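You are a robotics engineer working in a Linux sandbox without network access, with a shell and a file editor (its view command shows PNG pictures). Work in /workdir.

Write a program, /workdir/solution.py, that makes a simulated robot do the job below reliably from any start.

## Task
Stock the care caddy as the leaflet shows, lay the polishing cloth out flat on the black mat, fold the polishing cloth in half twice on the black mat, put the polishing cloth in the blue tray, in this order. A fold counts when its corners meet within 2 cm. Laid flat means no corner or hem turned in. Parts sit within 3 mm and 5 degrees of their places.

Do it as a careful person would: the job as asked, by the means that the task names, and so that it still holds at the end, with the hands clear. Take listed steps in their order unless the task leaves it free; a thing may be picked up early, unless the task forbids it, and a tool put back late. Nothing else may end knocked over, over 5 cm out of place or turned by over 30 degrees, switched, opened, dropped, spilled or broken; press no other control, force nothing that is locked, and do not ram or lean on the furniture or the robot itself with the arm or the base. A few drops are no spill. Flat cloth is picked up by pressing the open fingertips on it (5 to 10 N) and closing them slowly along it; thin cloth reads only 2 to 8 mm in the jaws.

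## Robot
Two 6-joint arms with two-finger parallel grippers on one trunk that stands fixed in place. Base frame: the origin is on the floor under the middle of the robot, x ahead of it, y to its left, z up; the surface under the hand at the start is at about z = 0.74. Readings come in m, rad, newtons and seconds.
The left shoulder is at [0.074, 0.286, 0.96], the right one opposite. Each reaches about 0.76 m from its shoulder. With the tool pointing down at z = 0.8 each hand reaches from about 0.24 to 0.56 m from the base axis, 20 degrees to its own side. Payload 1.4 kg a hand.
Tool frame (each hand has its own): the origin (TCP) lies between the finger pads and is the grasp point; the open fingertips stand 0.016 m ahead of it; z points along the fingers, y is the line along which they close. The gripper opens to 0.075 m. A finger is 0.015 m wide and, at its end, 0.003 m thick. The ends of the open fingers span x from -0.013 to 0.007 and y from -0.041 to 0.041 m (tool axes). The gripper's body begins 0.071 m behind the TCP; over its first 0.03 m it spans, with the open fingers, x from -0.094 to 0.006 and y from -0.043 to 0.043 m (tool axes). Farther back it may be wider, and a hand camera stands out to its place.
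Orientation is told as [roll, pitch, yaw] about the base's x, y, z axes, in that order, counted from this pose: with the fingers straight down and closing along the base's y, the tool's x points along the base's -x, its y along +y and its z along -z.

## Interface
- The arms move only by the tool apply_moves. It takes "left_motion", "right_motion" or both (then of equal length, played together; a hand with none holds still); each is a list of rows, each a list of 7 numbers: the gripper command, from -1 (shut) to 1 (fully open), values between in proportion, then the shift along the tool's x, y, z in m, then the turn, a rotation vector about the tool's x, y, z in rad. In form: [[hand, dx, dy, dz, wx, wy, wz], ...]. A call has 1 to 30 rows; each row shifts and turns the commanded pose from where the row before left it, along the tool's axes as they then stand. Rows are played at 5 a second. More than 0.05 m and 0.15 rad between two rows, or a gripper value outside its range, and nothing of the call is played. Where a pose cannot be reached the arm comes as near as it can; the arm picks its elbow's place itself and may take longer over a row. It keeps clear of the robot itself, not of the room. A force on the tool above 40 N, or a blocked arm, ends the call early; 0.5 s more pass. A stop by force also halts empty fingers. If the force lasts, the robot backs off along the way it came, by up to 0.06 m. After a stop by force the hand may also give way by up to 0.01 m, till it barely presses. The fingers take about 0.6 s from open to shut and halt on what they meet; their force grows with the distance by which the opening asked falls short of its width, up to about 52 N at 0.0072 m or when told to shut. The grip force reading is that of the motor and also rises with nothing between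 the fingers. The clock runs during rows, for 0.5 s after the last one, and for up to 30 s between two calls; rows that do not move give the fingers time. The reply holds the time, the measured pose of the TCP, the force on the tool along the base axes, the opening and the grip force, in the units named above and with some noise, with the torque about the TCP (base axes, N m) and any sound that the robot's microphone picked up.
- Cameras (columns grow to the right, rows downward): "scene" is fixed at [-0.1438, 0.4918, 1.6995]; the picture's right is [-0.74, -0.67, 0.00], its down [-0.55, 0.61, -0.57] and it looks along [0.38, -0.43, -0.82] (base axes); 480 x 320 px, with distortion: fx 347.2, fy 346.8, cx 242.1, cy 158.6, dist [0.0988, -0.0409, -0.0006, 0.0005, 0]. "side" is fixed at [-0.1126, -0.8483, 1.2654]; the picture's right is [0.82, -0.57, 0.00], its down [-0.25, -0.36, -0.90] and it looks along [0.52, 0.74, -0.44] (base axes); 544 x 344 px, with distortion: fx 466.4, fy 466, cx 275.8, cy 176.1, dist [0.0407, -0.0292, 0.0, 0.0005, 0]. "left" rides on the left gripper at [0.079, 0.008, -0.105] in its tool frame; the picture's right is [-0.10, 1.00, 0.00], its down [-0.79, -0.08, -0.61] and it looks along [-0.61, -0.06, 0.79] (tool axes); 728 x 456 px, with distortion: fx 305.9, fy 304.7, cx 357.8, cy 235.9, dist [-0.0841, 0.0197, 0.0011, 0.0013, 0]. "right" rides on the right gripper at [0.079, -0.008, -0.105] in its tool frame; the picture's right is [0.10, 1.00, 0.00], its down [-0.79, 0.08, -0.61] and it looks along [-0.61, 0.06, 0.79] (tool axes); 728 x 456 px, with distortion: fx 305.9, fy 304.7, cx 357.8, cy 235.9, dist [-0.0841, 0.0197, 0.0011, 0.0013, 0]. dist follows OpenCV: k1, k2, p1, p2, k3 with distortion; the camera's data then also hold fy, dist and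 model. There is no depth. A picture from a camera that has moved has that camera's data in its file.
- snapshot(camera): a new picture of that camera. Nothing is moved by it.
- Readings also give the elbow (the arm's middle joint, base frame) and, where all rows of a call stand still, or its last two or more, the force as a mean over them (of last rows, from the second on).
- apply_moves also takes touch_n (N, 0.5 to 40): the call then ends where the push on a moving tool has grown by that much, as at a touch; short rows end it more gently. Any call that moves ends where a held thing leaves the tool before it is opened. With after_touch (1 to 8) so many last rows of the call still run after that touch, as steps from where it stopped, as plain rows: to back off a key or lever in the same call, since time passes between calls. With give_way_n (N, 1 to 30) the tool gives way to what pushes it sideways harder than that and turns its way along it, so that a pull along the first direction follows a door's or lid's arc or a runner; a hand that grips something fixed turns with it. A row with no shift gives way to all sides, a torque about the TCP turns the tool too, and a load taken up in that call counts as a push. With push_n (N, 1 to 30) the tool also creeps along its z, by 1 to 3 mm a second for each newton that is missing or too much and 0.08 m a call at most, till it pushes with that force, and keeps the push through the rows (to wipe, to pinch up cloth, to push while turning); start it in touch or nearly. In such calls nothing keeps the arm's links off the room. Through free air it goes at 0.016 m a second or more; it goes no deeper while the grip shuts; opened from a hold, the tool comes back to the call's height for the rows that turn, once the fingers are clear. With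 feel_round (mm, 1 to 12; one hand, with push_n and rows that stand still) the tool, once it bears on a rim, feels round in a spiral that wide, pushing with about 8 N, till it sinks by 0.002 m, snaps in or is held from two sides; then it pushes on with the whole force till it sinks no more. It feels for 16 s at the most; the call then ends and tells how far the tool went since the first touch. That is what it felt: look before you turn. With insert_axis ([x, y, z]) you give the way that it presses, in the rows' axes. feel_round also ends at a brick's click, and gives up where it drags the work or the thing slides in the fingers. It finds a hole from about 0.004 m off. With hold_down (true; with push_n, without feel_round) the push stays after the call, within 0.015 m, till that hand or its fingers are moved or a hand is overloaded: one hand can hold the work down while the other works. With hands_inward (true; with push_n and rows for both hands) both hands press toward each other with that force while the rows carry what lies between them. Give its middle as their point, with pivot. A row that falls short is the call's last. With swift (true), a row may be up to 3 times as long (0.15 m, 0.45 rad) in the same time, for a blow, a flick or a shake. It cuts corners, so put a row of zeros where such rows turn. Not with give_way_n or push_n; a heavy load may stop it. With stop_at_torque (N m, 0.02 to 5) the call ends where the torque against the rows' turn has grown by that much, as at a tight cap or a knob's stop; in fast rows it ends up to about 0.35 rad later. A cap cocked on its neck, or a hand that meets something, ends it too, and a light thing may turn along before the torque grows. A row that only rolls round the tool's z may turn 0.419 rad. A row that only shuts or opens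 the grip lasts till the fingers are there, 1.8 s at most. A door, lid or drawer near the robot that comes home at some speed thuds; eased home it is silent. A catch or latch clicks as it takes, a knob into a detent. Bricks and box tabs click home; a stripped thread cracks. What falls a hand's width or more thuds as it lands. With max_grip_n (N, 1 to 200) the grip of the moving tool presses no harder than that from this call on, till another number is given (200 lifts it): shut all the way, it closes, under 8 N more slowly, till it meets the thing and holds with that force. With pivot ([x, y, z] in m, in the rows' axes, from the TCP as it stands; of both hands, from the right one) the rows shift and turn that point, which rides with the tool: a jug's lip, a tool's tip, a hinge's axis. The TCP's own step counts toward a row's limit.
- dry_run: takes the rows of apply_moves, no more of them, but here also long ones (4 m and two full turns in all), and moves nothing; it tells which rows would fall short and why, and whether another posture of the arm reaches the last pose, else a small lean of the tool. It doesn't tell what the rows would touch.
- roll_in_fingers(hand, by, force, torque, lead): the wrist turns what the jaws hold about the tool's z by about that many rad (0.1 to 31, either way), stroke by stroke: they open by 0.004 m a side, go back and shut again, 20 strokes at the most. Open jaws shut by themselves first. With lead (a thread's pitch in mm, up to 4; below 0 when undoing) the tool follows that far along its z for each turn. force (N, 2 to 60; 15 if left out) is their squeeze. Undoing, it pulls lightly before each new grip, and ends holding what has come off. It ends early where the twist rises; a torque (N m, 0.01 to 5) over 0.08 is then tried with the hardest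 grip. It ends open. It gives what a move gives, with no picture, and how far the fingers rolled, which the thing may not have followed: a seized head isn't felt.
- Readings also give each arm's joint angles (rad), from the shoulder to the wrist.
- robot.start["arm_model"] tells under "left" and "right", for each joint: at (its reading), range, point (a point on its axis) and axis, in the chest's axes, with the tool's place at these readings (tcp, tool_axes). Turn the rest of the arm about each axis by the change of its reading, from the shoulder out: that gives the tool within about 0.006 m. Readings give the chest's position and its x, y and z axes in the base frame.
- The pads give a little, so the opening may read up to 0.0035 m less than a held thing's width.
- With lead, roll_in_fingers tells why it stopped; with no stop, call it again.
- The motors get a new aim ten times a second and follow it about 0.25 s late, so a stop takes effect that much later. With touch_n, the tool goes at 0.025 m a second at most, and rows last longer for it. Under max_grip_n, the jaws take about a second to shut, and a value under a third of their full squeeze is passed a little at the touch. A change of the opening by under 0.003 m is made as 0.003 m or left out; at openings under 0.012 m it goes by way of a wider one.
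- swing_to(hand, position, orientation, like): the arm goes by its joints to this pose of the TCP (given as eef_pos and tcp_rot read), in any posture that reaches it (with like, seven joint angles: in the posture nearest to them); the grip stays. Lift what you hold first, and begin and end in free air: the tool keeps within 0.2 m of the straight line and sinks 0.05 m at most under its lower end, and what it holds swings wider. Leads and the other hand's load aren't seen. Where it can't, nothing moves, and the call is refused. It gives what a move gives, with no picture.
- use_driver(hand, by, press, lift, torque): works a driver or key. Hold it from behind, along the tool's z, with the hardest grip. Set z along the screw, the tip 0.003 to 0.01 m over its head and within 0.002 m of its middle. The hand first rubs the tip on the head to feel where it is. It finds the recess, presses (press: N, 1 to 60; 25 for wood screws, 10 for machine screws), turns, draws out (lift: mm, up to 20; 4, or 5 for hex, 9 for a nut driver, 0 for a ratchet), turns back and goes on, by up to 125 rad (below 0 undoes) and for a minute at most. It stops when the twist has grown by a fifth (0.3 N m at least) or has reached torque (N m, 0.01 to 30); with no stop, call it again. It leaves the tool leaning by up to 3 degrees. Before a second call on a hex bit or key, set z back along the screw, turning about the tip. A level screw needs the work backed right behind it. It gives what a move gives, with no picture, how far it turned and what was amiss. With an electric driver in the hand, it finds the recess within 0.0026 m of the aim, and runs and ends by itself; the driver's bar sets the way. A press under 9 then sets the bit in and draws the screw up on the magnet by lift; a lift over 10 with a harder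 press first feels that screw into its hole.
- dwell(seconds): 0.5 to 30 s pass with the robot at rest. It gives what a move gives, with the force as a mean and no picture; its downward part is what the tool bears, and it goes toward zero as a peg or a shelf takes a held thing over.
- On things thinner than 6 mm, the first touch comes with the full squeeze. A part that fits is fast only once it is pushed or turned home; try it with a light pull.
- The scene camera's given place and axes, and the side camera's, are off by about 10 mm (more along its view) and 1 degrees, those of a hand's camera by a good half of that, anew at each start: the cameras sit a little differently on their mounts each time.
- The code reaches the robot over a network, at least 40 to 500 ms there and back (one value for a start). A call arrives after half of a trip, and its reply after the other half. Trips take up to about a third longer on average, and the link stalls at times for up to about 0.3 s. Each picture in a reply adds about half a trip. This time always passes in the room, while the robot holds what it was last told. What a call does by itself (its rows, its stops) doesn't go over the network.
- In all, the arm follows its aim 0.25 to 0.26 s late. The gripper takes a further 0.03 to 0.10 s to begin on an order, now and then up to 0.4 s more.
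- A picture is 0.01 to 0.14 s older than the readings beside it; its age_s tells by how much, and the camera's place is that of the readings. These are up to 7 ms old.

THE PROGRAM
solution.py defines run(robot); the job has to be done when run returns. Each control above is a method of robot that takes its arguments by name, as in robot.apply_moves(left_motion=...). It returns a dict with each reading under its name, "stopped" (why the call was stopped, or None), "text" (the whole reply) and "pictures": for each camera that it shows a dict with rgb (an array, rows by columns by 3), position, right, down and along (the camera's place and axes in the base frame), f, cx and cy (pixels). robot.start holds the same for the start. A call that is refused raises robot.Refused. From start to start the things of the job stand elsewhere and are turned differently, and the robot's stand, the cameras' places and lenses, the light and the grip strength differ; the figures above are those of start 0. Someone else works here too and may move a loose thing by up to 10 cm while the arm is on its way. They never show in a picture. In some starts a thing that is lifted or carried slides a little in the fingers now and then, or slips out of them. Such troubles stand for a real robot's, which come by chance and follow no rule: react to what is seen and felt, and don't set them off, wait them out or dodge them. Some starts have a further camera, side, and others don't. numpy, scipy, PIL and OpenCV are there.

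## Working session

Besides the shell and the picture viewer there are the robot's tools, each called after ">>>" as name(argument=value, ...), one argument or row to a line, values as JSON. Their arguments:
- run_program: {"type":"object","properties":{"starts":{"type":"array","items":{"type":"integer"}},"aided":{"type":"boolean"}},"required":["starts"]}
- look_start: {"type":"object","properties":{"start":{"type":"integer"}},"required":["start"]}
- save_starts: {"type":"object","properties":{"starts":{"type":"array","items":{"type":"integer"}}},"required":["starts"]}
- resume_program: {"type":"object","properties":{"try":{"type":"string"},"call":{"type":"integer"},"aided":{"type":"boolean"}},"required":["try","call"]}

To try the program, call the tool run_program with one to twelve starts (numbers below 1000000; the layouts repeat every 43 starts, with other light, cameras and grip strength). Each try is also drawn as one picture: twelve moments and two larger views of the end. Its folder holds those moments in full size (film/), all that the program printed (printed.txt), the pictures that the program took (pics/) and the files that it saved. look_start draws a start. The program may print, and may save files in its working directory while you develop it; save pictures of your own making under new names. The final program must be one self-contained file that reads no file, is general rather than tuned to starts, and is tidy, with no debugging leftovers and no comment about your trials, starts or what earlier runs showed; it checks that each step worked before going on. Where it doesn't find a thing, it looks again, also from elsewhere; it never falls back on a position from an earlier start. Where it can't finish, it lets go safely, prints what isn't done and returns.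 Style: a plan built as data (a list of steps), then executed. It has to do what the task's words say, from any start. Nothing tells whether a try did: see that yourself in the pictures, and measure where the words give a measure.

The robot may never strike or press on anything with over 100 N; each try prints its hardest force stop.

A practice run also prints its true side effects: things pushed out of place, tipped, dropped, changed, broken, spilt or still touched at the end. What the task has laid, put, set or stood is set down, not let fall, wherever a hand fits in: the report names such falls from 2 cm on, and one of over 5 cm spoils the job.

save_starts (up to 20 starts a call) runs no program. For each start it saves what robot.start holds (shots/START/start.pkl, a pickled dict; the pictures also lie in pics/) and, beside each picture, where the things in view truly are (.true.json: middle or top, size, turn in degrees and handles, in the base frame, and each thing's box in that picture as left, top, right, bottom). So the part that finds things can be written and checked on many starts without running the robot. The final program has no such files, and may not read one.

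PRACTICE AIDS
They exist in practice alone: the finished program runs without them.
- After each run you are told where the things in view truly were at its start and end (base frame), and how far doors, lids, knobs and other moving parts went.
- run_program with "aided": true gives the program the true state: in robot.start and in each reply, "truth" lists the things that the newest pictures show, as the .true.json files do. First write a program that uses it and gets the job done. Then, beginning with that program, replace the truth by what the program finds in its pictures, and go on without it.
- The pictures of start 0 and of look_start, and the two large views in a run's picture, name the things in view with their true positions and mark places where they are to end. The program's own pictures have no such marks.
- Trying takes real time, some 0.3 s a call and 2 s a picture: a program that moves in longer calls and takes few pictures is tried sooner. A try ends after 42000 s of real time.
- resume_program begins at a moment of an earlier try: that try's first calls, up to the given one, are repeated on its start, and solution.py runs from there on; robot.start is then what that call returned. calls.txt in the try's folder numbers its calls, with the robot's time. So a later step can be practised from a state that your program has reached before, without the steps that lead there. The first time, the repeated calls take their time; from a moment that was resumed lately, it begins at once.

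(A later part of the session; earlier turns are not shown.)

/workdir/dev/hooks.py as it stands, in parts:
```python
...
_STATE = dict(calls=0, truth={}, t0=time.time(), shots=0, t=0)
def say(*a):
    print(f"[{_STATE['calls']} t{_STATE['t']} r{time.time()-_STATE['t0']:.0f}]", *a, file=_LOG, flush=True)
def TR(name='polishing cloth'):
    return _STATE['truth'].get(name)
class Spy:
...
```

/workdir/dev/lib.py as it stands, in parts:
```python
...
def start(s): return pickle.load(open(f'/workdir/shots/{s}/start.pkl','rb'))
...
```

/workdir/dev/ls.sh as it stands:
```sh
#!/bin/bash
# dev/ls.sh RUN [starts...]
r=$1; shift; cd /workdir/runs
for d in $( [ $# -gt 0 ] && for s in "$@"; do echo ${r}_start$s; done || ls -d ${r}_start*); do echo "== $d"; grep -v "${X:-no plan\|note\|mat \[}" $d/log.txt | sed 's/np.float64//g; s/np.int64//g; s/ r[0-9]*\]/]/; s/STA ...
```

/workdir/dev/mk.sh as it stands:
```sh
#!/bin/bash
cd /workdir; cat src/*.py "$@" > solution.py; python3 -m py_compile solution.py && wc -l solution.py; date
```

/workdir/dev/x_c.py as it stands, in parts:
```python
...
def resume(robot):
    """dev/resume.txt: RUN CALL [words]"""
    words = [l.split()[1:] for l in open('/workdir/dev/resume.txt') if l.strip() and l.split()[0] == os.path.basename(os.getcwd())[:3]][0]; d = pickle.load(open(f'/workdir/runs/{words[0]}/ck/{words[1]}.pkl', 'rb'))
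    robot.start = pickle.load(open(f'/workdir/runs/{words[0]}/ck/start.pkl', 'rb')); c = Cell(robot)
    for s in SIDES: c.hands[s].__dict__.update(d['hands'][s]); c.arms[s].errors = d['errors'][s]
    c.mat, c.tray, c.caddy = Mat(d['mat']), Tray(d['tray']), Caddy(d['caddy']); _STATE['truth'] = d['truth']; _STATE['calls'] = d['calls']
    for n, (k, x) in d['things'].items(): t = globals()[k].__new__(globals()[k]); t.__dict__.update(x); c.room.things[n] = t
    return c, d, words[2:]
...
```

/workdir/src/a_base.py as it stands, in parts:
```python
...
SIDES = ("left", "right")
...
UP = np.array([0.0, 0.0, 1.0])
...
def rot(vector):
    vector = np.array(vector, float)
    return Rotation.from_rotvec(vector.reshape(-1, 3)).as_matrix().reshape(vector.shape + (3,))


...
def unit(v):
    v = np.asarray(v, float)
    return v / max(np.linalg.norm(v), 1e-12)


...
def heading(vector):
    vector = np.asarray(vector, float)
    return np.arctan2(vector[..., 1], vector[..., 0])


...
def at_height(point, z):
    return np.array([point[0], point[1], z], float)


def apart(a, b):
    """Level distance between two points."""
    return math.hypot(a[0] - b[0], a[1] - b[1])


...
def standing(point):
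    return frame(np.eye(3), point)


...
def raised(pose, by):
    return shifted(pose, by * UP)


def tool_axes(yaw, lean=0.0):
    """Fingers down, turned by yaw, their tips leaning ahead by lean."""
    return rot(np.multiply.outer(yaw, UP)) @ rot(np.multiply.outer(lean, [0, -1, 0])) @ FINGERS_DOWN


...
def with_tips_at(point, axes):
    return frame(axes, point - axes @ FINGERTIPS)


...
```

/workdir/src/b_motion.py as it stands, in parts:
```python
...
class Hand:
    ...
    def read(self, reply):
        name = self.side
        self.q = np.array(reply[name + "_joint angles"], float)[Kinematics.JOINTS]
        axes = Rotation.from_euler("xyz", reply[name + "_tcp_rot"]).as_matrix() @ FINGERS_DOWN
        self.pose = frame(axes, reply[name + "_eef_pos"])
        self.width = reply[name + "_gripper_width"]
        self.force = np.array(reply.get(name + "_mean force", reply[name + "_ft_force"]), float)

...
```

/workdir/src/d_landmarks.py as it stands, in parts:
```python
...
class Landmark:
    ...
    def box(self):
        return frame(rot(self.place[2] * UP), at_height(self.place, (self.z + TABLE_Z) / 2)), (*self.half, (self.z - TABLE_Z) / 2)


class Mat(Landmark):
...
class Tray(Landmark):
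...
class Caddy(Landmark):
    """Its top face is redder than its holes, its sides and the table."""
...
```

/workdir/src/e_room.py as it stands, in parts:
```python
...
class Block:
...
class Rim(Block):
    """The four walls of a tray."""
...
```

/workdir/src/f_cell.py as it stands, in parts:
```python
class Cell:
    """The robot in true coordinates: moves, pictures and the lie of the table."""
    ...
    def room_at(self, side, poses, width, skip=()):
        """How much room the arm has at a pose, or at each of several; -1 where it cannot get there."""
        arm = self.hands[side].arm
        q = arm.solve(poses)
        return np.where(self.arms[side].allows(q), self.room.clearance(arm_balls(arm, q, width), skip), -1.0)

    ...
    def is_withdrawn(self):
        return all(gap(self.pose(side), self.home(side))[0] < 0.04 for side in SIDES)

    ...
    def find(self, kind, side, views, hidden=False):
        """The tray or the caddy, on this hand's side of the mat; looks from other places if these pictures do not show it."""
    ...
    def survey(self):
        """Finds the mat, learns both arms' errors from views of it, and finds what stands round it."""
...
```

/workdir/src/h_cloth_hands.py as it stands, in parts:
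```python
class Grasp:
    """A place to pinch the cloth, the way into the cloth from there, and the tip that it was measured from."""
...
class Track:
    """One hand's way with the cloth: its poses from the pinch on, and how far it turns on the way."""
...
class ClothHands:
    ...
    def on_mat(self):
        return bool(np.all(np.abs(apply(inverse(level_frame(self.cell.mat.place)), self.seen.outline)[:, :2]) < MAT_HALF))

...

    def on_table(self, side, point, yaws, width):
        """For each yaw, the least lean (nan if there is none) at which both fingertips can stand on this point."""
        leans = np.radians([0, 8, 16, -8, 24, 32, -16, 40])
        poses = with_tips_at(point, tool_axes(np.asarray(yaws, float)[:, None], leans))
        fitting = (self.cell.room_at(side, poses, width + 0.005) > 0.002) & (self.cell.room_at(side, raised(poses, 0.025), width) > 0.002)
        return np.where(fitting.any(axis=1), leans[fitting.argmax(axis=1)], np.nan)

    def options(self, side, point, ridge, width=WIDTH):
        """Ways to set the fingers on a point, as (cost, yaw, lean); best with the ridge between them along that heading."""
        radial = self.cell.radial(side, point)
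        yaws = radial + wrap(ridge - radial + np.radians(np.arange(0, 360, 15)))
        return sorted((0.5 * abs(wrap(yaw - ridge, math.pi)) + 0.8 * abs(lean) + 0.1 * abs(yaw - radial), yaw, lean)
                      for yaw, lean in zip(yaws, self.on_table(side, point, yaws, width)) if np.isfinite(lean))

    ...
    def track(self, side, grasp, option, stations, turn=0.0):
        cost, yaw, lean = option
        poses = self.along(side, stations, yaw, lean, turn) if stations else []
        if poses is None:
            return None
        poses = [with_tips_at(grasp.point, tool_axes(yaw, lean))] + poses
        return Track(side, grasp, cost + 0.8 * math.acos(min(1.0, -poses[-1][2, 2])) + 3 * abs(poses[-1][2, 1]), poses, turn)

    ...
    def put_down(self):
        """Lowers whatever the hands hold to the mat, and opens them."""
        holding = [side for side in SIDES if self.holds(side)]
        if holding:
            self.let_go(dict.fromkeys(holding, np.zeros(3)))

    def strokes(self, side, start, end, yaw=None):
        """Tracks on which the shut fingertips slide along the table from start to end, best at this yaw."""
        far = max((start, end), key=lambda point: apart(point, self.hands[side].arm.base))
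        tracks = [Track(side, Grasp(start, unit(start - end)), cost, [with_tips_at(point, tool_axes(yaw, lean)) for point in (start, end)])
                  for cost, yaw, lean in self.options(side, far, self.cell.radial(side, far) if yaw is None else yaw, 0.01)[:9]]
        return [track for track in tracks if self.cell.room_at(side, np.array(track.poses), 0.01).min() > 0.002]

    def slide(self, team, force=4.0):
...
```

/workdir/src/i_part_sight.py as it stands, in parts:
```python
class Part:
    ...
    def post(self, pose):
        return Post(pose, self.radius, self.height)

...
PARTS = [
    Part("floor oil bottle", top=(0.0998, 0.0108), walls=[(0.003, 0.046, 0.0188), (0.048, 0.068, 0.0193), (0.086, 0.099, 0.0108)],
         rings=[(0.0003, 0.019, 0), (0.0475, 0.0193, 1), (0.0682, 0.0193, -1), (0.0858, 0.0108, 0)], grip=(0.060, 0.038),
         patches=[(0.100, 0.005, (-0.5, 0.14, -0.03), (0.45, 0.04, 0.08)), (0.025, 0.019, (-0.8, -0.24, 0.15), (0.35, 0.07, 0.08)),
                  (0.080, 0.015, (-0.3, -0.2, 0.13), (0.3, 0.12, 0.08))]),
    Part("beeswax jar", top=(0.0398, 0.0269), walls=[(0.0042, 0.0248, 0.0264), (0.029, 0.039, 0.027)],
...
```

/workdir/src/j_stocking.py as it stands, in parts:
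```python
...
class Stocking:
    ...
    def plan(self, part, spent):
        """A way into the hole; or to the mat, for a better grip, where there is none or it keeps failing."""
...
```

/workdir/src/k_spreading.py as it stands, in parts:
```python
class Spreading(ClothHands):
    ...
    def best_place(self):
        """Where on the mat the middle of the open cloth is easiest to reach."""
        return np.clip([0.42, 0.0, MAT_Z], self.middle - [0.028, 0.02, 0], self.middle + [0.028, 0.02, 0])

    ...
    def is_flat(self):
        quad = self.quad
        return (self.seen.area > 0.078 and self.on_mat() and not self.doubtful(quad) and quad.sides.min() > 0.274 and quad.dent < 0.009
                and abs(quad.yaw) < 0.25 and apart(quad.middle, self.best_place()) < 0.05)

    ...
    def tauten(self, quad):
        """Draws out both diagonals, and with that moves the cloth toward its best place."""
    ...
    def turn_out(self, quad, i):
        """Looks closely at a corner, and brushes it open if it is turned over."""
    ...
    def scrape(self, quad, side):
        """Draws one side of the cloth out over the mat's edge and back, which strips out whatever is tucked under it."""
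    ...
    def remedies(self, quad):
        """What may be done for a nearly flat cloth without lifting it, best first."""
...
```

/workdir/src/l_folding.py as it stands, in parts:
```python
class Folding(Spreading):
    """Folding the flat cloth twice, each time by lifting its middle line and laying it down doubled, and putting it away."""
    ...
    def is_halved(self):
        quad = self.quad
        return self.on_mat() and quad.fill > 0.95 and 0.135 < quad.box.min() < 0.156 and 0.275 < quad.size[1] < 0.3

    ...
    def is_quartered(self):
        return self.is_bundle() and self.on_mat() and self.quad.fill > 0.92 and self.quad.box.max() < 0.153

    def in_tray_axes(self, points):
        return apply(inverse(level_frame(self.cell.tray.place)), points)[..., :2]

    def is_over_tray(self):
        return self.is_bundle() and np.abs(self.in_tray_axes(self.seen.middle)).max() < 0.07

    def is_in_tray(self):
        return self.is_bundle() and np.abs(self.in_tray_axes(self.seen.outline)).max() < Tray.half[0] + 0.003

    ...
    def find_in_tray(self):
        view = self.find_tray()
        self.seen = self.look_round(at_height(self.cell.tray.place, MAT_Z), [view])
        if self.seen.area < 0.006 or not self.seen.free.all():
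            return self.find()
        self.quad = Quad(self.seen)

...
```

```bash
cd /workdir && cat > dev/x_dev.py <<'EOF'

I = lambda v: str((np.array(v)*1000).round().astype(int).tolist()).replace(' ', '')
def corners(): return np.array(TR()['own_corners'])
def label(g):
    if not isinstance(g, Grasp) or not TR(): return g if not isinstance(g, Grasp) else '?'
    d = np.linalg.norm((corners() - g.tip)[:, :2], axis=1); return f"{np.argmin(d)}{'' if np.sort(d)[1] > 0.035 else '+'}" if d.min() < 0.022 else '-'
def short_trace(): return ' | '.join(l.strip()[-70:] for l in traceback.format_exc().splitlines() if ('File' in l and 'solution' in l) or 'Error' in l)[-500:]
def state(h, t):
    if h.quad is None: return
    k = corners(); D = np.linalg.norm(k[:, None]-k[None], axis=2); f, q = h.seen, h.quad; more = ''
    if f.area > 0.06 or t[0] != 'S':
        ids = [int(np.argmin(np.linalg.norm(k-p, axis=1))) for p in q.corners]
        more = f"sides {I(q.sides)} fill {q.fill:.3f} dent {I(q.dent)} yaw {math.degrees(q.yaw):.0f} "
        if t[0] == 'S': more += f"off {I((q.middle-h.best_place())[:2])} miss {I(q.missing)} blunt {I(q.blunt)} true {I([(k[i]-p)@w for i, p, w in zip(ids, q.corners, q.inwards)])} z {I(k[ids, 2]-0.744)}"
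        else: more += f"box {I(q.box)} mat {int(h.on_mat())} MEET " + str({f'{i}{j}': int(D[i, j]*1000) for i in range(4) for j in range(i) if D[i, j] < 0.12}).replace(' ', '').replace("'", '')
        if t[0] == 'T': more += f" tray {I(np.abs(h.in_tray_axes(f.outline)).max(0))} mid {I(h.in_tray_axes(f.middle))} top {TR()['top_z']}"
    say('STATE', t, f"open {TR()['lies_open']} area {f.area:.4f}", more); checkpoint(h.cell, h)
def checkpoint(c, h=None):
    os.makedirs('ck', exist_ok=True)
    st = {k: v for k, v in c.rig.robot.start.items() if k != 'pictures'}
    if not os.path.exists('ck/start.pkl'): pickle.dump(dict(st, pictures={s: c.rig.robot.start['pictures'][s] for s in SIDES}), open('ck/start.pkl', 'wb'))
    more = dict(things={n: (type(t).__name__, t.__dict__) for n, t in c.room.things.items()}, tray=c.tray.place, caddy=c.caddy.place)
    k = _STATE['stocking']; more['loose'] = [p.name for p in k.loose]; more['poses'] = {p.name: v for p, v in k.poses.items()}
    pickle.dump(dict(hands={s: {k: v for k, v in h.__dict__.items() if k != 'arm'} for s, h in c.hands.items()}, errors={s: a.errors for s, a in c.arms.items()},
                     sightings=pickle.dumps([]), mat=c.mat.place, truth=dict(_STATE['truth']), calls=_STATE['calls'], **more), open(f"ck/{_STATE['calls']}.pkl", 'wb'))
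def parts_by_truth(c):
    for p in PARTS:
        if TR(p.name): c.room.things[p.name] = p.post(standing(at_height(TR(p.name)['centre'], TR(p.name)['foot_top_z'][0])))
_KINDS = {'lay the': 'S', 'find the polishing': 'S', 'fold the polishing cloth in half again': 'G', 'fold the': 'F', 'put the': 'T'}
def kind(step): return next((v for k, v in _KINDS.items() if step.name.startswith(k)), None)
def begin(step):
    _STATE['n'] = _STATE.get('n', -1) + (kind(step) is not None); _STATE['label'] = f"{kind(step)}{_STATE['n']}" if kind(step) else ''
    tag(('over ' if step.name.startswith('find the pol') else 'do ') + _STATE['label'] if kind(step) else 'survey' if step.name.startswith('find') else 'stock')
def tag(t): _STATE['tag'] = 'over ' + _STATE['label'] if t == 'over' else t
def after(step):
    if kind(step) and TR(): state(_STATE['cloth'], _STATE['label'])
    elif not kind(step) and _STATE['cell'].caddy is not None: checkpoint(_STATE['cell'])
_WORDS = next((l.split()[1:] for l in open('/workdir/dev/resume.txt') if l.strip() and l.split()[0] == os.path.basename(os.getcwd())[:3]), [])
def first_step(plan):
    c, h, k = _STATE['cell'], plan[6].actions[0][1].__self__, plan[1].put_down.__self__; _STATE.update(cloth=h, stocking=k)
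    if _WORDS == ['cloth']:
        tag('survey'); c.survey(); parts_by_truth(c); return 6
    if not _WORDS: return 0
    d = pickle.load(open(f'/workdir/runs/{_WORDS[0]}/ck/{_WORDS[1]}.pkl', 'rb'))
    for s in SIDES: c.hands[s].__dict__.update(d['hands'][s]); c.arms[s].errors = d['errors'][s]
    c.mat, c.tray, c.caddy = Mat(d['mat']), Tray(d['tray']), Caddy(d['caddy']); _STATE['truth'] = d['truth']; _STATE['calls'] = d['calls']
    for n, (cls, x) in d['things'].items(): t = globals()[cls].__new__(globals()[cls]); t.__dict__.update(x); c.room.things[n] = t
    if 'loose' in d: k.loose = [p for p in PARTS if p.name in d['loose']]; k.poses = {p: d['poses'][p.name] for p in PARTS if p.name in d['poses']}
    def look(t='S'): _STATE['label'] = t + 'r'; tag('over'); h.find_in_tray() if t == 'T' else h.find(); state(h, t + 'r'); tag('do')
    def upto(n): del plan[n:]
    for n in ' '.join(_WORDS[2:]).split(';'):
        try: result = eval(n, dict(globals(), c=c, h=h, k=k, look=look, plan=plan, upto=upto))
        except Exception: say('ERROR', short_trace()); result = None
    return result if type(result) is int else len(plan)
_run = run
def run(robot):
    robot = Spy(robot)
    if len(_WORDS) > 1: robot.start = pickle.load(open(f'/workdir/runs/{_WORDS[0]}/ck/start.pkl', 'rb'))
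    try: _run(robot)
    except Exception: say('CRASH', short_trace())
    say('END')
EOF
cat > dev/x_smoke.py <<'EOF'
def run(robot):
    import warnings; warnings.simplefilter('ignore')
    robot = Spy(robot); c = Cell(robot); tag('survey')
    m = np.array(TR('black mat')['top']); c.mat = Mat(np.array([m[0], m[1], 0.0])); t = TR('blue tray'); say(m, t['centre'] if 'centre' in t else t['top'])
    tp = t.get('centre', t.get('top')); c.tray = Tray(np.array([tp[0], tp[1], math.radians(t.get('yaw_deg', 0))])); c.room.things['tray'] = Rim(*c.tray.box())
    t = TR('care caddy'); tp = t.get('centre', t.get('top')); c.caddy = Caddy(np.array([tp[0], tp[1], 0.0])); c.room.things['caddy'] = Block(*c.caddy.box())
    h = Folding(c); h.find_tray = lambda: c.look('left')
    def lay(mid, half, yaw=0.0, cut=None):
        k = np.array(mid[:2]) + (np.array([[-1,-1,0],[1,-1,0],[1,1,0],[-1,1,0]])*[*half,0] @ rot(-yaw*UP))[:, :2]
        if cut is not None: k = np.roll(k, -cut, 0); k = np.vstack([k[0]+0.12*(k[3]-k[0]), k[0]+0.12*(k[1]-k[0]), k[1:]])
        _STATE['fake'] = k; h.find()
    def t(name, f):
        t0 = time.process_time(); s0 = _STATE['t']
        try: f(); say('ok', name, f'cpu {time.process_time()-t0:.1f} sim {_STATE["t"]-s0:.0f}')
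        except Hindered as e: say('HINDERED', name, e)
        except Exception: say('ERROR', name, short_trace())
    b = h.best_place()
    lay(m+[0.16,0.36,0], (0.06,0.08), 0.4); t('drape', h.spread)
    lay(b, (0.1415,0.1415), 0.05); say('flat', h.is_flat()); t('fold1', h.fold_once)
    lay(b+[0.02,0.01,0], (0.139,0.139), 0.1); t('tauten', lambda: h.tauten(h.quad))
    for i in range(4):
        lay(b, (0.1415,0.1415), 0.05, i); say([(r[0].__name__, *r[1:]) for r in h.remedies(h.quad)][:3]); t(f'turn{i}', lambda: h.turn_out(h.quad, i))
    for s in SIDES: lay(b, (0.1415,0.1415), 0.05, 0); t(f'scrape {s}', lambda: h.scrape(h.quad, s))
    ex = max(m[0], 0.42)
    lay([ex-0.06, b[1]], (0.074,0.145), 0.03); p0 = h.pinch; say('halved', h.is_halved())
    def p1(*a, **k):
        _STATE['fake'] = np.array([ex-0.06, b[1]]) + np.array([[-1,-1],[1,-1],[1,1],[-1,1]])*[0.074,0.115]; h.pinch = p0; return p0(*a, **k)
    h.pinch = p1; t('fold2', h.fold_again); h.pinch = p0
    lay([ex-0.06, m[1]+0.03], (0.075,0.075), 0.03); say('quartered', h.is_quartered()); t('square', h.square_up); t('put', h.put_away)
    lay(c.tray.place + [0.02, 0.03, 0], (0.075,0.075), 0.03); t('find in tray', h.find_in_tray); say(h.is_over_tray(), h.is_in_tray()); t('centre', h.centre_in_tray); t('withdraw', c.withdraw); say(c.is_withdrawn())
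EOF
dev/mk.sh dev/hooks.py dev/x_dev.py dev/x_smoke.py && (time ./py dev/fake.py 0 4000) 2>&1 | tail -60
```

```text
2822 solution.py
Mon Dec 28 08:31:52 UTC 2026
[0 t0 r1] [0.353 0.03  0.744] [0.276, 0.393, 0.75]
[10 t11.2 r2]   act drape 0.06 ['2']
[24 t34.0 r3] ok drape cpu 0.7 sim 23
[27 t38.0 r3] flat True
[30 t40.4 r3]    hem left [[2,8,0],[-5,10,0]] [[0,0,0],[1,-1,0]] 288
[31 t40.4 r4]    hem right [[0,-6,0],[-6,-5,0]] [[1,0,0],[1,1,0]] 269
[43 t59.8 r4] ok fold1 cpu 0.8 sim 22
[75 t90.8 r5] ok tauten cpu 0.9 sim 28
[78 t94.0 r5] [('turn_out', np.int64(0)), ('scrape', 'right'), ('tauten',)]
[81 t98.0 r6]    blunt 22.6
[102 t115.6 r6]    blunt 22.8
[121 t131.6 r6]    blunt 22.5
[121 t131.6 r6] ok turn0 cpu 0.8 sim 38
[124 t135.6 r7] [('turn_out', np.int64(1)), ('scrape', 'right'), ('tauten',)]
[127 t139.4 r7]    blunt 21.7
[148 t156.0 r7]    blunt 21.4
[169 t172.6 r7]    blunt 21.4
[169 t172.6 r7] ok turn1 cpu 0.8 sim 37
[172 t176.4 r8] [('turn_out', np.int64(2)), ('scrape', 'left'), ('tauten',)]
[175 t179.8 r8]    blunt 23.5
[196 t196.4 r8]    blunt 23.1
[217 t213.0 r8]    blunt 23.2
[217 t213.0 r8] ok turn2 cpu 0.8 sim 37
[220 t216.4 r9] [('turn_out', np.int64(3)), ('scrape', 'left'), ('tauten',)]
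[223 t219.8 r9]    blunt 24.6
[223 t219.8 r9] HINDERED turn3 the hands cannot get at the cloth there
[246 t249.4 r10] ok scrape left cpu 0.2 sim 26
[269 t279.4 r10] ok scrape right cpu 0.2 sim 26
[272 t282.8 r11] halved True
[275 t286.2 r11]    strip [[-8,0,0],[-6,13,0]] 293
[288 t301.0 r11]    strip [[-12,33,0],[-2,-16,0]] 231
[298 t311.0 r11]   jaw 0.003
[302 t320.2 r11] ok fold2 cpu 0.6 sim 37
[305 t323.6 r12] quartered True
[317 t338.0 r12] ok square cpu 0.2 sim 14
[332 t358.2 r12] ok put cpu 0.4 sim 20
[342 t369.4 r13] ok find in tray cpu 0.3 sim 2
[342 t369.4 r13] True False
[352 t380.8 r13] ok centre cpu 0.1 sim 11
[353 t382.6 r13] ok withdraw cpu 0.0 sim 2
[353 t382.6 r13] True


real	0m15.086s
user	0m14.052s
sys	0m0.599s
```

```bash
cd /workdir && python3 - <<'EOF'
import re
p='src/h_cloth_hands.py'; s=open(p).read()
s=s.replace('''    def on_table(self, side, point, yaws, width):
        """For each yaw, the least lean (nan if there is none) at which both fingertips can stand on this point."""
        leans = np.radians([0, 8, 16, -8, 24, 32, -16, 40])
        poses = with_tips_at(point, tool_axes(np.asarray(yaws, float)[:, None], leans))
        fitting = (self.cell.room_at(side, poses, width + 0.005) > 0.002) & (self.cell.room_at(side, raised(poses, 0.025), width) > 0.002)
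''','''    def on_table(self, side, points, yaws, width):
        """For each yaw, the least lean (nan if there is none) at which both fingertips can stand on this point, or on each of several."""
        leans, fitting = np.radians([0, 8, 16, -8, 24, 32, -16, 40]), True
        for point in np.atleast_2d(points):
            poses = with_tips_at(point, tool_axes(np.asarray(yaws, float)[:, None], leans))
            fitting &= (self.cell.room_at(side, poses, width + 0.005) > 0.002) & (self.cell.room_at(side, raised(poses, 0.025), width) > 0.002)
''')
s=s.replace('''    def options(self, side, point, ridge, width=WIDTH):
        """Ways to set the fingers on a point, as (cost, yaw, lean); best with the ridge between them along that heading."""
        radial = self.cell.radial(side, point)
''','''    def options(self, side, points, ridge, width=WIDTH):
        """Ways to set the fingers on these points, as (cost, yaw, lean); best with the ridge between them along that heading."""
        radial = self.cell.radial(side, np.atleast_2d(points)[0])
''')
s=s.replace("self.on_table(side, point, yaws, width)) if np.isfinite(lean))","self.on_table(side, points, yaws, width)) if np.isfinite(lean))")
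s=s.replace('''        far = max((start, end), key=lambda point: apart(point, self.hands[side].arm.base))
        tracks = [Track(side, Grasp(start, unit(start - end)), cost, [with_tips_at(point, tool_axes(yaw, lean)) for point in (start, end)])
                  for cost, yaw, lean in self.options(side, far, self.cell.radial(side, far) if yaw is None else yaw, 0.01)[:9]]
        return [track for track in tracks if self.cell.room_at(side, np.array(track.poses), 0.01).min() > 0.002]
''','''        return [Track(side, Grasp(start, unit(start - end)), cost, [with_tips_at(point, tool_axes(yaw, lean)) for point in (start, end)])
                for cost, yaw, lean in self.options(side, [start, end], self.cell.radial(side, start) if yaw is None else yaw, 0.01)[:9]]
''')
open(p,'w').write(s)
EOF
cat src/e_room.py; dev/mk.sh dev/hooks.py dev/x_dev.py dev/x_smoke.py && for s in 0 8 1 5 11 20; do echo == $s; ./py dev/fake.py $s 5000 2>&1 | grep -E "HINDERED|ERROR|unreach|^\[0 "; done
```

```text
# Balls (x, y, z, radius; tool axes) that cover a finger from its inner face outward, and the rest of the hand.
FINGER_BALLS = np.array([[x, y, z, radius] for xs, y, z, radius in [
    ((0.004, -0.002), 0.0, 0.013, 0.003), ((0.003, -0.005, -0.012), 0.001, 0.0, 0.004),
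    ((0.002, -0.010, -0.022), 0.003, -0.013, 0.005), ((-0.001, -0.017, -0.033), 0.008, -0.03, 0.008),
    ((-0.004, -0.026, -0.046), 0.012, -0.052, 0.012)] for x in xs])
HAND_BALLS = np.array([[x, y, -0.083, 0.021] for x in (-0.012, -0.044, -0.076) for y in (-0.03, 0.0, 0.03)] + [
    [-0.044, 0.0, -0.11, 0.042], [-0.044, 0.0, -0.166, 0.045], [-0.044, 0.0, -0.216, 0.05],
    [0.03, 0.0, -0.135, 0.022], [0.085, 0.0, -0.115, 0.026]])
FINGER_BALL_COUNT = 2 * len(FINGER_BALLS)
ARMS_MARGIN = 0.025
TRUNK_X, TRUNK_Z = 0.163, 0.86


def arm_balls(arm, q, width):
    """Middles and radii of balls that cover a hand and its forearm, at one set of joint angles or several."""
    fingers = [FINGER_BALLS * [1, sign, 1, 1] + [0, sign * width / 2, 0, 0] for sign in (-1, 1)]
    balls = np.vstack(fingers + [HAND_BALLS])
    tool, points, _ = arm.chain(q)
    elbow, wrist = points[..., 2:3, :], points[..., 3:4, :]
    forearm = elbow + np.linspace(0, 1, 5)[:, None] * (wrist - elbow)
    return np.concatenate([apply(tool, balls[:, :3]), forearm], -2), np.r_[balls[:, 3], 0.06, 0.042, 0.042, 0.042, 0.04]


def between(first, second):
    """The least room between the balls of two arms, for each of their postures."""
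    distances = np.linalg.norm(first[0][..., :, None, :] - second[0][..., None, :, :], axis=-1)
    return np.min(distances - first[1][:, None] - second[1], axis=(-2, -1)) - ARMS_MARGIN


def beyond(offsets):
    """Distance from a solid, given how far a point lies outside each of its faces."""
    return np.linalg.norm(np.maximum(offsets, 0), axis=-1) + np.minimum(offsets.max(axis=-1), 0)


class Block:
    def __init__(self, pose, half):
        self.pose, self.half = pose, np.array(half, float)

    def distance(self, points):
        return beyond(np.abs(apply(inverse(self.pose), points)) - self.half)

    def corners(self):
        return apply(self.pose, self.half * [[x, y, z] for x in (-1, 1) for y in (-1, 1) for z in (-1, 1)])


class Rim(Block):
    """The four walls of a tray."""

    def distance(self, points):
        inner = np.abs(apply(inverse(self.pose), points))[..., :2] - self.half[:2] + 0.008
        return np.maximum(super().distance(points), -inner.max(axis=-1))


class Post:
    """A cylinder that stands on this pose."""

    def __init__(self, pose, radius, height):
        self.pose, self.radius, self.height = pose, radius, height

    def distance(self, points):
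        x, y, z = np.moveaxis(apply(inverse(self.pose), points), -1, 0)
        return beyond(np.stack([np.hypot(x, y) - self.radius, np.abs(z - self.height / 2) - self.height / 2], -1))

    def corners(self):
        return apply(self.pose, np.vstack([z * UP + self.radius * circle(10) for z in (0.0, self.height)]))


class Room:
    """What the arms must keep clear of; slack is how far they may come into the margin round the robot's own body."""

    BODY = {"robot": Block(standing([TRUNK_X - 0.2, 0.0, TRUNK_Z - 0.2]), (0.208, 0.43, 0.208)),
            "left shoulder": Post(standing([0.06, 0.3, 0.72]), 0.06, 0.3), "right shoulder": Post(standing([0.06, -0.3, 0.72]), 0.06, 0.3)}

    def __init__(self):
        self.things, self.slack = dict(self.BODY), 0.0

    def distance(self, points, skip=()):
        return np.min([thing.distance(points) + self.slack * (name in self.BODY)
                       for name, thing in self.things.items() if name not in skip], axis=0)

    def clearance(self, balls, skip=()):
        middles, radii = balls
        height = middles[..., 2] - MAT_Z
        height[..., :FINGER_BALL_COUNT] += 0.025
        return np.min(np.minimum(height, self.distance(middles, skip)) - radii, axis=-1)
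2821 solution.py
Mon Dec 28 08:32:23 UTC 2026
== 0
[0 t0 r1] [0.353 0.03  0.744] [0.276, 0.393, 0.75]
== 8
[0 t0 r1] [ 0.453 -0.07   0.744] [0.41, 0.253, 0.75]
== 1
[0 t0 r1] [ 0.453 -0.02   0.744] [0.409, 0.331, 0.75]
== 5
[0 t0 r1] [ 0.353 -0.07   0.744] [0.283, 0.285, 0.75]
== 11
[0 t0 r1] [0.403 0.08  0.744] [0.357, 0.417, 0.75]
== 20
[0 t0 r1] [ 0.403 -0.07   0.744] [0.324, 0.281, 0.75]
```

```bash
cd /workdir && cat > dev/resume.txt <<'EOF'
064 055_start8 103 look();7
065 055_start0 118 look();7
066 055_start1 157 look();7
EOF
dev/mk.sh dev/hooks.py dev/x_dev.py; ls runs | tail -3
```

```text
2791 solution.py
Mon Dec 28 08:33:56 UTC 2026
061_start0
062_start0
063_start0
```

>>> resume_program(
  try="055_start8",
  call=103,
  aided=true,
)

```text
start 8: the program ran to its end; ended at 1202 s after 783 calls; force stops 0; side effects: none; picture: runs/064_start8/film.png
truly, at the start (base frame, m): floor oil bottle middle [0.314, -0.403, 0.79], turned -117.0 degrees; beeswax jar middle [0.422, -0.539, 0.76], turned 117.0 degrees; felt buffer middle [0.393, -0.356, 0.764], turned 5.0 degrees; light stain pot middle [0.314, -0.329, 0.763], turned 89.0 degrees; dark stain pot middle [0.355, -0.461, 0.763], turned -173.0 degrees; polishing cloth middle [0.61, 0.236, 0.764], its own corners [[0.577, 0.231, 0.741], [0.613, 0.154, 0.741], [0.541, 0.197, 0.779], [0.698, 0.308, 0.741]], 18% lying open; black mat top [0.453, -0.07, 0.744], turned -90.0 degrees; tray top [0.41, 0.253, 0.744], turned -87.0 degrees; care caddy middle [0.523, -0.395, 0.753], turned -90.0 degrees; blue tray middle [0.41, 0.253, 0.75], turned -87.0 degrees
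truly, at the end (base frame, m): floor oil bottle middle [0.314, -0.403, 0.79], turned -117.0 degrees; beeswax jar middle [0.422, -0.539, 0.76], turned 117.0 degrees; felt buffer middle [0.393, -0.356, 0.764], turned 5.0 degrees; light stain pot middle [0.314, -0.329, 0.763], turned 89.0 degrees; dark stain pot middle [0.355, -0.461, 0.763], turned -173.0 degrees; polishing cloth middle [0.414, 0.264, 0.751], its own corners [[0.382, 0.174, 0.745], [0.37, 0.179, 0.748], [0.366, 0.184, 0.761], [0.366, 0.185, 0.745]], 26% lying open; black mat top [0.453, -0.07, 0.744], turned -90.0 degrees; tray top [0.41, 0.253, 0.744], turned -87.0 degrees; blue tray middle [0.41, 0.253, 0.75], turned -87.0 degrees; shipping label middle [0.423, 0.555, 0.815], turned -90.0 degrees; yellow lead middle [0.331, -0.71, 0.743]; yellow plug middle [0.43, -0.68, 0.747], turned -90.0 degrees; label feeder middle [0.449, 0.555, 0.777], turned -90.0 degrees; care caddy middle [0.523, -0.395, 0.753], turned -90.0 degrees; yellow plug middle [0.43, -0.74, 0.747], turned -90.0 degrees; gypsum cube middle [0.523, -0.748, 0.775], turned -90.0 degrees
lay the polishing cloth out flat on the black mat: the cloth is not where it was seen
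lay the polishing cloth out flat on the black mat: a hand could not get to where it was sent
lay the polishing cloth out flat on the black mat: a hand could not get to where it was sent
lay the polishing cloth out flat on the black mat: a hand could not get to where it was sent
lay the polishing cloth out flat on the black mat: a hand could not get to where it was sent
lay the polishing cloth out flat on the black mat: a hand could not get to where it was sent
fold the polishing cloth in half: the hands cannot get at the cloth there
fold the polishing cloth in half: the hands cannot get at the cloth there
fold the polishing cloth in half: the hands cannot get at the cloth there
fold the polishing cloth in half: the hands cannot get at the cloth there
```

>>> resume_program(
  try="055_start0",
  call=118,
  aided=true,
)

```text
start 0: the program ran to its end; ended at 442 s after 235 calls; force stops 0; side effects: none; picture: runs/065_start0/film.png
truly, at the start (base frame, m): floor oil bottle middle [0.245, -0.443, 0.79], turned -50.0 degrees; beeswax jar middle [0.261, -0.24, 0.76], turned -5.0 degrees; felt buffer middle [0.305, -0.36, 0.764], turned 150.0 degrees; light stain pot middle [0.306, -0.436, 0.763], turned -168.0 degrees; dark stain pot middle [0.224, -0.334, 0.763], turned -3.0 degrees; polishing cloth middle [0.533, 0.367, 0.763], its own corners [[0.502, 0.348, 0.741], [0.568, 0.28, 0.741], [0.49, 0.31, 0.763], [0.569, 0.472, 0.741]], 20% lying open; black mat top [0.353, 0.03, 0.744], turned -90.0 degrees; tray top [0.276, 0.393, 0.744], turned -92.0 degrees; care caddy middle [0.423, -0.295, 0.753], turned -90.0 degrees; leaflet middle [0.667, -0.212, 0.873], turned -90.0 degrees; blue tray middle [0.276, 0.393, 0.75], turned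 -92.0 degrees; yellow plug middle [0.33, -0.58, 0.747], turned -90.0 degrees
truly, at the end (base frame, m): floor oil bottle middle [0.245, -0.443, 0.79], turned -50.0 degrees; beeswax jar middle [0.261, -0.24, 0.76], turned -5.0 degrees; felt buffer middle [0.305, -0.36, 0.764], turned 150.0 degrees; light stain pot middle [0.306, -0.436, 0.763], turned -168.0 degrees; dark stain pot middle [0.224, -0.334, 0.763], turned -3.0 degrees; polishing cloth middle [0.402, 0.023, 0.748], its own corners [[0.331, 0.168, 0.745], [0.394, 0.173, 0.745], [0.322, -0.106, 0.745], [0.319, -0.113, 0.745]], 52% lying open; black mat top [0.353, 0.03, 0.744], turned -90.0 degrees; tray top [0.276, 0.393, 0.744], turned -92.0 degrees; blue tray middle [0.276, 0.393, 0.75], turned -92.0 degrees; shipping label middle [0.323, 0.655, 0.815], turned -90.0 degrees; care caddy middle [0.423, -0.295, 0.753], turned -90.0 degrees; label feeder middle [0.349, 0.655, 0.777], turned -90.0 degrees; yellow plug middle [0.33, -0.58, 0.747], turned -90.0 degrees; yellow lead middle [0.231, -0.61, 0.743]; yellow plug middle [0.33, -0.64, 0.747], turned -90.0 degrees; gypsum cube middle [0.423, -0.648, 0.775], turned -90.0 degrees
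lay the polishing cloth out flat on the black mat: the hands cannot get at the cloth there
fold the polishing cloth in half: the hands cannot get at the cloth there
fold the polishing cloth in half: the hands cannot get at the cloth there
fold the polishing cloth in half: the hands cannot get at the cloth there
fold the polishing cloth in half: the hands cannot get at the cloth there
fold the polishing cloth in half: the hands cannot get at the cloth there
fold the polishing cloth in half: the hands cannot get at the cloth there
fold the polishing cloth in half: the hands cannot get at the cloth there
Stopped, since a step could not be finished. Not done: fold the polishing cloth in half; fold the polishing cloth in half again; put the polishing cloth in the blue tray
```

```bash
cd /workdir; dev/ls.sh 064; dev/ls.sh 065
```

```text
== 064_start8
[106] Sr open 0.95 area 0.0783 sides [279,281,272,285] fill 0.949 dent 2 yaw 1 off [-1,9] miss [9,14,5,-6] blunt [7,14,3,2] true [8,30,2,-3] z [16,11,1,11]
[106]   act turn_out ((1),)
[109]    blunt 11.4
[130]    blunt 10.4
[151]    blunt 7.2
[154] S0 open 0.98 area 0.0806 sides [287,284,279,283] fill 0.968 dent 1 yaw 0 off [19,-12] miss [8,9,3,1] blunt [8,12,3,2] true [8,16,1,-5] z [16,16,1,8]
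[154]   act turn_out ((0),)
[157]    blunt 2.8
[160] S1 open 0.98 area 0.0805 sides [286,284,279,283] fill 0.968 dent 2 yaw 0 off [19,-12] miss [8,8,4,1] blunt [7,11,4,2] true [8,16,1,-5] z [16,16,1,8]
[160]   act scrape ('right',)
[181] S2 open 0.98 area 0.0803 sides [281,287,280,284] fill 0.965 dent 2 yaw -2 off [30,-23] miss [7,10,5,2] blunt [7,12,4,1] true [8,18,1,-3] z [16,16,1,8]
[181]   act tauten ()
[212] S3 open 0.91 area 0.0751 sides [275,273,268,271] fill 0.895 dent 5 yaw -2 off [9,-11] miss [3,7,-3,-11] blunt [7,12,3,2] true [3,14,-6,-11] z [17,16,1,8]
[212]   act turn_out ((1),)
[215]    blunt 10.4
[235]    blunt 9.0
[256]    blunt 6.2
[259] S4 open 0.98 area 0.0807 sides [285,282,280,282] fill 0.962 dent 2 yaw -3 off [18,-22] miss [6,8,0,-2] blunt [7,11,3,3] true [6,14,-3,-7] z [16,16,1,8]
[267]    hem left [[0,-3,0],[-4,0,0]] [[-1,1,0],[-3,1,0]] 284
[268]    hem right [[-1,3,0],[0,1,0]] [[-5,8,0],[-6,8,0]] 286
[282] F5 open 0.52 area 0.0419 sides [140,286,147,298] fill 0.937 dent 7 yaw -2 box [150,299] mat 1 MEET {10:29,32:18}
[282] FALL BACK
[283]   act hang 0.28 ['-', '-', 0.24]
[302] S6 open 0.54 area 0.0441 
[303]   act hang 0.17 ['-', '2', 0.3]
[326] S7 open 0.47 area 0.0374 
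[327]   act hang 0.55 ['-', '-', 0.24]
[348] S8 open 0.56 area 0.0469 
[355]   act hang 0.22 ['-', '2', 0.3]
[376] S9 open 0.53 area 0.0424 
[381]   act hang 0.57 ['-', '3', 0.24]
[402] S10 open 0.62 area 0.0508 
[403]   act hang 0.32 ['-', '2', 0.24]
[426] S11 open 0.77 area 0.0624 sides [291,206,261,249] fill 0.875 dent 44 yaw 0 off [-2,-6] miss [5,27,-12,3] blunt [3,17,4,4] true [4,39,45,22] z [6,1,20,17]
[426]   act scrape ('right',)
[449] S12 open 0.76 area 0.0617 sides [270,199,281,248] fill 0.879 dent 5 yaw -11 off [3,-26] miss [5,4,0,4] blunt [3,4,2,4] true [4,4,54,23] z [6,1,21,14]
[453]   act hang 0.46 ['1', '-', 0.24]
[466] MISHAP the cloth is not where it was seen 
[472] S13 open 0.72 area 0.0583 
[473]   act hang 0.26 ['1', '-', 0.3]
[495] S14 open 0.56 area 0.0463 
[496]   act hang 0.52 ['1', '2', 0.24]
[518] S15 open 0.77 area 0.0622 sides [245,201,282,272] fill 0.885 dent 31 yaw -3 off [-3,-8] miss [17,-15,9,1] blunt [3,11,2,0] true [23,-11,7,-1] z [1,1,3,7]
[519]   act hang 0.61 ['-', '3', 0.24]
[540] S16 open 0.83 area 0.0678 sides [231,227,322,287] fill 0.837 dent 66 yaw 1 off [8,-20] miss [7,-26,30,11] blunt [3,1,2,3] true [7,-5,29,6] z [1,1,7,7]
[542]   act hang 0.6 ['1', '2', 0.24]
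[563] S17 open 0.83 area 0.0682 sides [268,229,286,258] fill 0.852 dent 22 yaw -2 off [0,2] miss [-5,5,4,5] blunt [6,6,3,1] true [-5,56,3,4] z [11,10,8,6]
[565]   act hang 0.58 ['3', '2', 0.24]
[568] MISHAP a hand could not get to where it was sent 
[571] S18 open 0.83 area 0.0683 sides [268,230,286,258] fill 0.856 dent 21 yaw -2 off [0,2] miss [-6,5,4,5] blunt [6,7,2,1] true [-6,56,4,3] z [11,10,8,6]
[576]   act hang 0.4 ['-', '3', 0.24]
[579] MISHAP a hand could not get to where it was sent 
[582] S19 open 0.83 area 0.0684 sides [269,229,286,258] fill 0.854 dent 21 yaw -2 off [0,2] miss [-6,6,4,5] blunt [6,7,2,0] true [-6,57,3,4] z [11,10,8,6]
[590]   act hang 0.09 ['-', '3', 0.24]
[593] MISHAP a hand could not get to where it was sent 
[596] S20 open 0.83 area 0.0683 sides [268,229,287,259] fill 0.853 dent 20 yaw -2 off [0,2] miss [-6,6,4,5] blunt [6,7,3,0] true [-6,57,3,4] z [11,10,8,6]
[603]   act drape 0.02 ['1']
[622] S21 open 0.62 area 0.0503 
[623]   act hang 0.34 ['1', '3', 0.3]
[626] MISHAP a hand could not get to where it was sent 
[629] S22 open 0.62 area 0.0506 
[630]   act drape 0.1 ['3']
[633] MISHAP a hand could not get to where it was sent 
[636] S23 open 0.62 area 0.0507 
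[637]   act hang 0.29 ['1', '-', 0.24]
[661] S24 open 0.74 area 0.0611 sides [260,165,232,383] fill 0.787 dent 89 yaw -17 off [44,20] miss [36,-41,-22,59] blunt [4,5,2,60] true [33,-38,62,55] z [9,5,11,7]
[662]   act hang 0.76 ['2', '3', 0.24]
[684] S25 open 0.89 area 0.0733 sides [261,282,265,270] fill 0.923 dent 11 yaw -1 off [-4,1] miss [4,-3,18,-10] blunt [2,7,11,2] true [2,-1,17,-9] z [8,1,1,10]
[684]   act tauten ()
[713] S26 open 0.95 area 0.0768 sides [269,279,281,271] fill 0.908 dent 6 yaw -0 off [5,3] miss [-4,-1,5,-3] blunt [3,6,6,2] true [-5,0,3,-7] z [8,1,1,6]
[713]   act turn_out ((1),)
[716]    blunt 4.1
[719] S27 open 0.95 area 0.0771 sides [269,280,282,272] fill 0.911 dent 4 yaw -0 off [6,3] miss [-4,-1,5,-4] blunt [3,5,6,1] true [-5,0,4,-6] z [8,1,1,6]
[719]   act turn_out ((2),)
[722]    blunt 6.5
[743]    blunt 5.7
[746] S28 open 0.95 area 0.0771 sides [269,281,282,271] fill 0.913 dent 5 yaw -0 off [6,3] miss [-4,-1,6,-5] blunt [3,6,6,1] true [-5,0,4,-7] z [7,1,1,6]
[746]   act tauten ()
[776] S29 open 0.97 area 0.0802 sides [280,282,282,282] fill 0.947 dent 3 yaw -1 off [4,-5] miss [0,0,2,-3] blunt [2,5,5,1] true [0,2,1,-5] z [7,1,1,5]
[782] MISHAP the hands cannot get at the cloth there 
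[785] F30 open 0.97 area 0.0803 sides [281,281,282,282] fill 0.946 dent 3 yaw -1 box [289,294] mat 1 MEET {}
[791] MISHAP the hands cannot get at the cloth there 
[794] F31 open 0.97 area 0.0802 sides [280,282,282,282] fill 0.947 dent 4 yaw -1 box [295,287] mat 1 MEET {}
[794] FALL BACK
[800] MISHAP the hands cannot get at the cloth there 
[803] F32 open 0.97 area 0.0803 sides [281,282,282,282] fill 0.948 dent 3 yaw -1 box [288,294] mat 1 MEET {}
[809] MISHAP the hands cannot get at the cloth there 
[812] F33 open 0.97 area 0.0804 sides [281,282,282,282] fill 0.949 dent 2 yaw -1 box [294,288] mat 1 MEET {}
[812] FALL BACK
[819]    hem left [[-4,-5,0],[-6,-2,0]] [[1,-1,0],[-1,-1,0]] 284
[820]    hem right [[-1,3,0],[1,1,0]] [[-3,0,0],[-1,2,0]] 283
[835] F34 open 0.52 area 0.0423 sides [146,286,143,297] fill 0.963 dent 2 yaw -1 box [148,296] mat 1 MEET {21:10,30:8}
[838]    strip [[4,-2,0],[8,4,0]] 302
[851]    strip [[35,2,0],[41,0,0]] 295
[858]   jaw 0.0032
[865] G35 open 0.25 area 0.0199 sides [147,143,138,141] fill 0.938 dent 7 yaw 3 box [145,146] mat 1 MEET {10:12,20:30,21:22,30:16,31:10,32:23}
[885] T36 open 0.26 area 0.0198 sides [146,131,136,149] fill 0.912 dent 3 yaw 18 box [148,146] mat 0 MEET {10:13,20:24,21:14,30:19,31:7,32:16} tray [87,84] mid [-1,2] top 0.77
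[886] END
== 065_start0
[121] Sr open 0.96 area 0.0795 sides [277,285,281,288] fill 0.965 dent 7 yaw 5 off [-9,13] miss [0,3,6,28] blunt [2,1,3,20] true [7,-5,-5,48] z [9,10,1,1]
[121]   act turn_out ((3),)
[124]    blunt 10.3
[124] MISHAP the hands cannot get at the cloth there 
[127] S0 open 0.96 area 0.0795 sides [278,284,280,288] fill 0.964 dent 7 yaw 5 off [-9,13] miss [0,5,5,28] blunt [2,3,3,20] true [7,-4,-6,48] z [9,10,1,1]
[127]   act scrape ('left',)
[146] S1 open 0.97 area 0.0797 sides [281,287,275,289] fill 0.962 dent 6 yaw 0 off [-5,18] miss [2,6,5,16] blunt [2,2,4,5] true [10,-4,-7,18] z [8,10,2,1]
[146]   act tauten ()
[177] S2 open 0.95 area 0.0785 sides [274,279,281,281] fill 0.928 dent 4 yaw -0 off [-2,3] miss [-1,-3,-1,6] blunt [3,3,5,4] true [7,-13,-13,9] z [7,6,1,1]
[177]   act tauten ()
[204] S3 open 0.94 area 0.0780 sides [273,279,280,278] fill 0.921 dent 4 yaw -1 off [0,2] miss [-3,-2,-1,4] blunt [2,2,5,4] true [6,-11,-13,8] z [7,6,1,1]
[205]   act hang 0.78 ['2', '1', 0.24]
[224] S4 open 0.93 area 0.0775 sides [277,262,280,294] fill 0.919 dent 6 yaw -0 off [-4,-4] miss [8,2,5,8] blunt [2,3,4,5] true [16,-2,-2,11] z [1,3,13,1]
[224]   act tauten ()
[253] S5 open 0.96 area 0.0791 sides [281,280,277,282] fill 0.947 dent 4 yaw -2 off [-5,-2] miss [5,3,-2,0] blunt [3,3,6,3] true [12,-12,-8,5] z [1,4,12,1]
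[253]   act turn_out ((2),)
[256]    blunt 2.3
[259] S6 open 0.96 area 0.0792 sides [281,279,278,282] fill 0.946 dent 4 yaw -2 off [-5,-2] miss [4,3,-2,1] blunt [2,3,5,4] true [12,-11,-9,6] z [1,4,12,1]
[265] MISHAP the hands cannot get at the cloth there 
[268] F7 open 0.96 area 0.0791 sides [280,279,278,283] fill 0.945 dent 4 yaw -2 box [287,291] mat 1 MEET {}
[268] FALL BACK
[268]   act turn_out ((3),)
[271]    blunt 2.3
[274] S8 open 0.96 area 0.0792 sides [281,279,278,282] fill 0.944 dent 4 yaw -2 off [-6,-2] miss [4,3,-3,2] blunt [2,3,5,5] true [12,-12,-9,6] z [1,4,12,1]
[280] MISHAP the hands cannot get at the cloth there 
[283] F9 open 0.96 area 0.0791 sides [280,280,277,282] fill 0.947 dent 4 yaw -2 box [288,290] mat 1 MEET {}
[289] MISHAP the hands cannot get at the cloth there 
[292] F10 open 0.96 area 0.0793 sides [280,280,278,282] fill 0.949 dent 3 yaw -2 box [286,292] mat 1 MEET {}
[292] FALL BACK
[298] MISHAP the hands cannot get at the cloth there 
[301] F11 open 0.96 area 0.0793 sides [280,280,278,282] fill 0.945 dent 4 yaw -2 box [287,292] mat 1 MEET {}
[307] MISHAP the hands cannot get at the cloth there 
[310] F12 open 0.96 area 0.0793 sides [280,280,278,282] fill 0.945 dent 4 yaw -2 box [288,291] mat 1 MEET {}
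[310] FALL BACK
[316] MISHAP the hands cannot get at the cloth there 
[319] F13 open 0.96 area 0.0791 sides [280,280,278,282] fill 0.946 dent 4 yaw -2 box [287,291] mat 1 MEET {}
[325] MISHAP the hands cannot get at the cloth there 
[328] F14 open 0.96 area 0.0791 sides [280,281,277,281] fill 0.946 dent 4 yaw -2 box [288,291] mat 1 MEET {}
[328] FALL BACK
[336]    hem left [[4,-2,0],[-1,-2,0]] [[0,-2,0],[-1,1,0]] 282
[337]    hem right [[-3,3,0],[3,2,0]] [[3,2,0],[3,1,0]] 286
[352] F15 open 0.52 area 0.0439 sides [149,287,154,290] fill 0.910 dent 5 yaw -5 box [164,295] mat 1 MEET {10:63,32:7}
[352] STOPPED a step could not be finished File "solution.py", line 2678, in run
[353] END
```

```bash
cd /workdir; ls runs/064_start8 | head -20; grep -n "" runs/064_start8/calls.txt | sed -n '552,570p;765,775p' | cut -c1-260; grep note runs/064_start8/log.txt | cut -c1-420 | head -20
```

```text
calls.log
calls.txt
ck
film
film.png
log.txt
pics
printed.txt
solution.py
views
552:552 776.0 s apply_moves
553:553 783.8 s apply_moves
554:554 784.9 s apply_moves
555:555 788.5 s apply_moves
556:556 789.5 s apply_moves
557:557 789.6 s dry_run
558:558 795.1 s apply_moves
559:559 796.7 s apply_moves
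560:560 797.8 s apply_moves
561:561 800.7 s apply_moves
562:562 800.8 s snapshot
563:563 800.9 s snapshot
564:564 802.4 s dry_run
565:565 802.5 s dry_run
566:566 806.8 s apply_moves
567:567 807.8 s apply_moves
568:568 808.8 s apply_moves
569:569 813.1 s apply_moves
570:570 813.2 s snapshot
765:765 1057.5 s apply_moves
766:766 1058.7 s apply_moves
767:767 1059.5 s apply_moves
768:768 1060.3 s apply_moves
769:769 1061.1 s apply_moves
770:770 1062.3 s apply_moves
771:771 1063.7 s apply_moves
772:772 1064.8 s apply_moves
773:773 1065.8 s apply_moves
774:774 1068.7 s apply_moves
775:775 1068.8 s snapshot
[415 t555.2 r1915]    note apply_moves {} {'right hand out of reach, approached as far as the arm can': 'row 2 (row 2: the arm would meet the other arm; short by 0.018 m and 0.052 rad)'}
[506 t696.1 r2571]    note apply_moves {} {'stopped': 'stopped in row 5 (right hand): the held thing left the tool; the commanded pose is now the measured one', 'stopped in row 5 (right hand)': 'the held thing left the tool; the commanded pose is now the measured one'}
[552 t776.0 r3002]    note apply_moves {} {'stopped': 'stopped in row 5 (right hand): the held thing left the tool; the commanded pose is now the measured one', 'stopped in row 5 (right hand)': 'the held thing left the tool; the commanded pose is now the measured one'}
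[674 t964.5 r3723]    note apply_moves {} {'left hand out of reach, approached as far as the arm can': 'row 6 (row 6: joint 4 at its end (1 is at the shoulder); short by 0.006 m and 0.017 rad)', 'right hand out of reach, approached as far as the arm can': 'row 6 (row 6: joint 4 at its end (1 is at the shoulder); short by 0.004 m and 0.0 rad)'}
```

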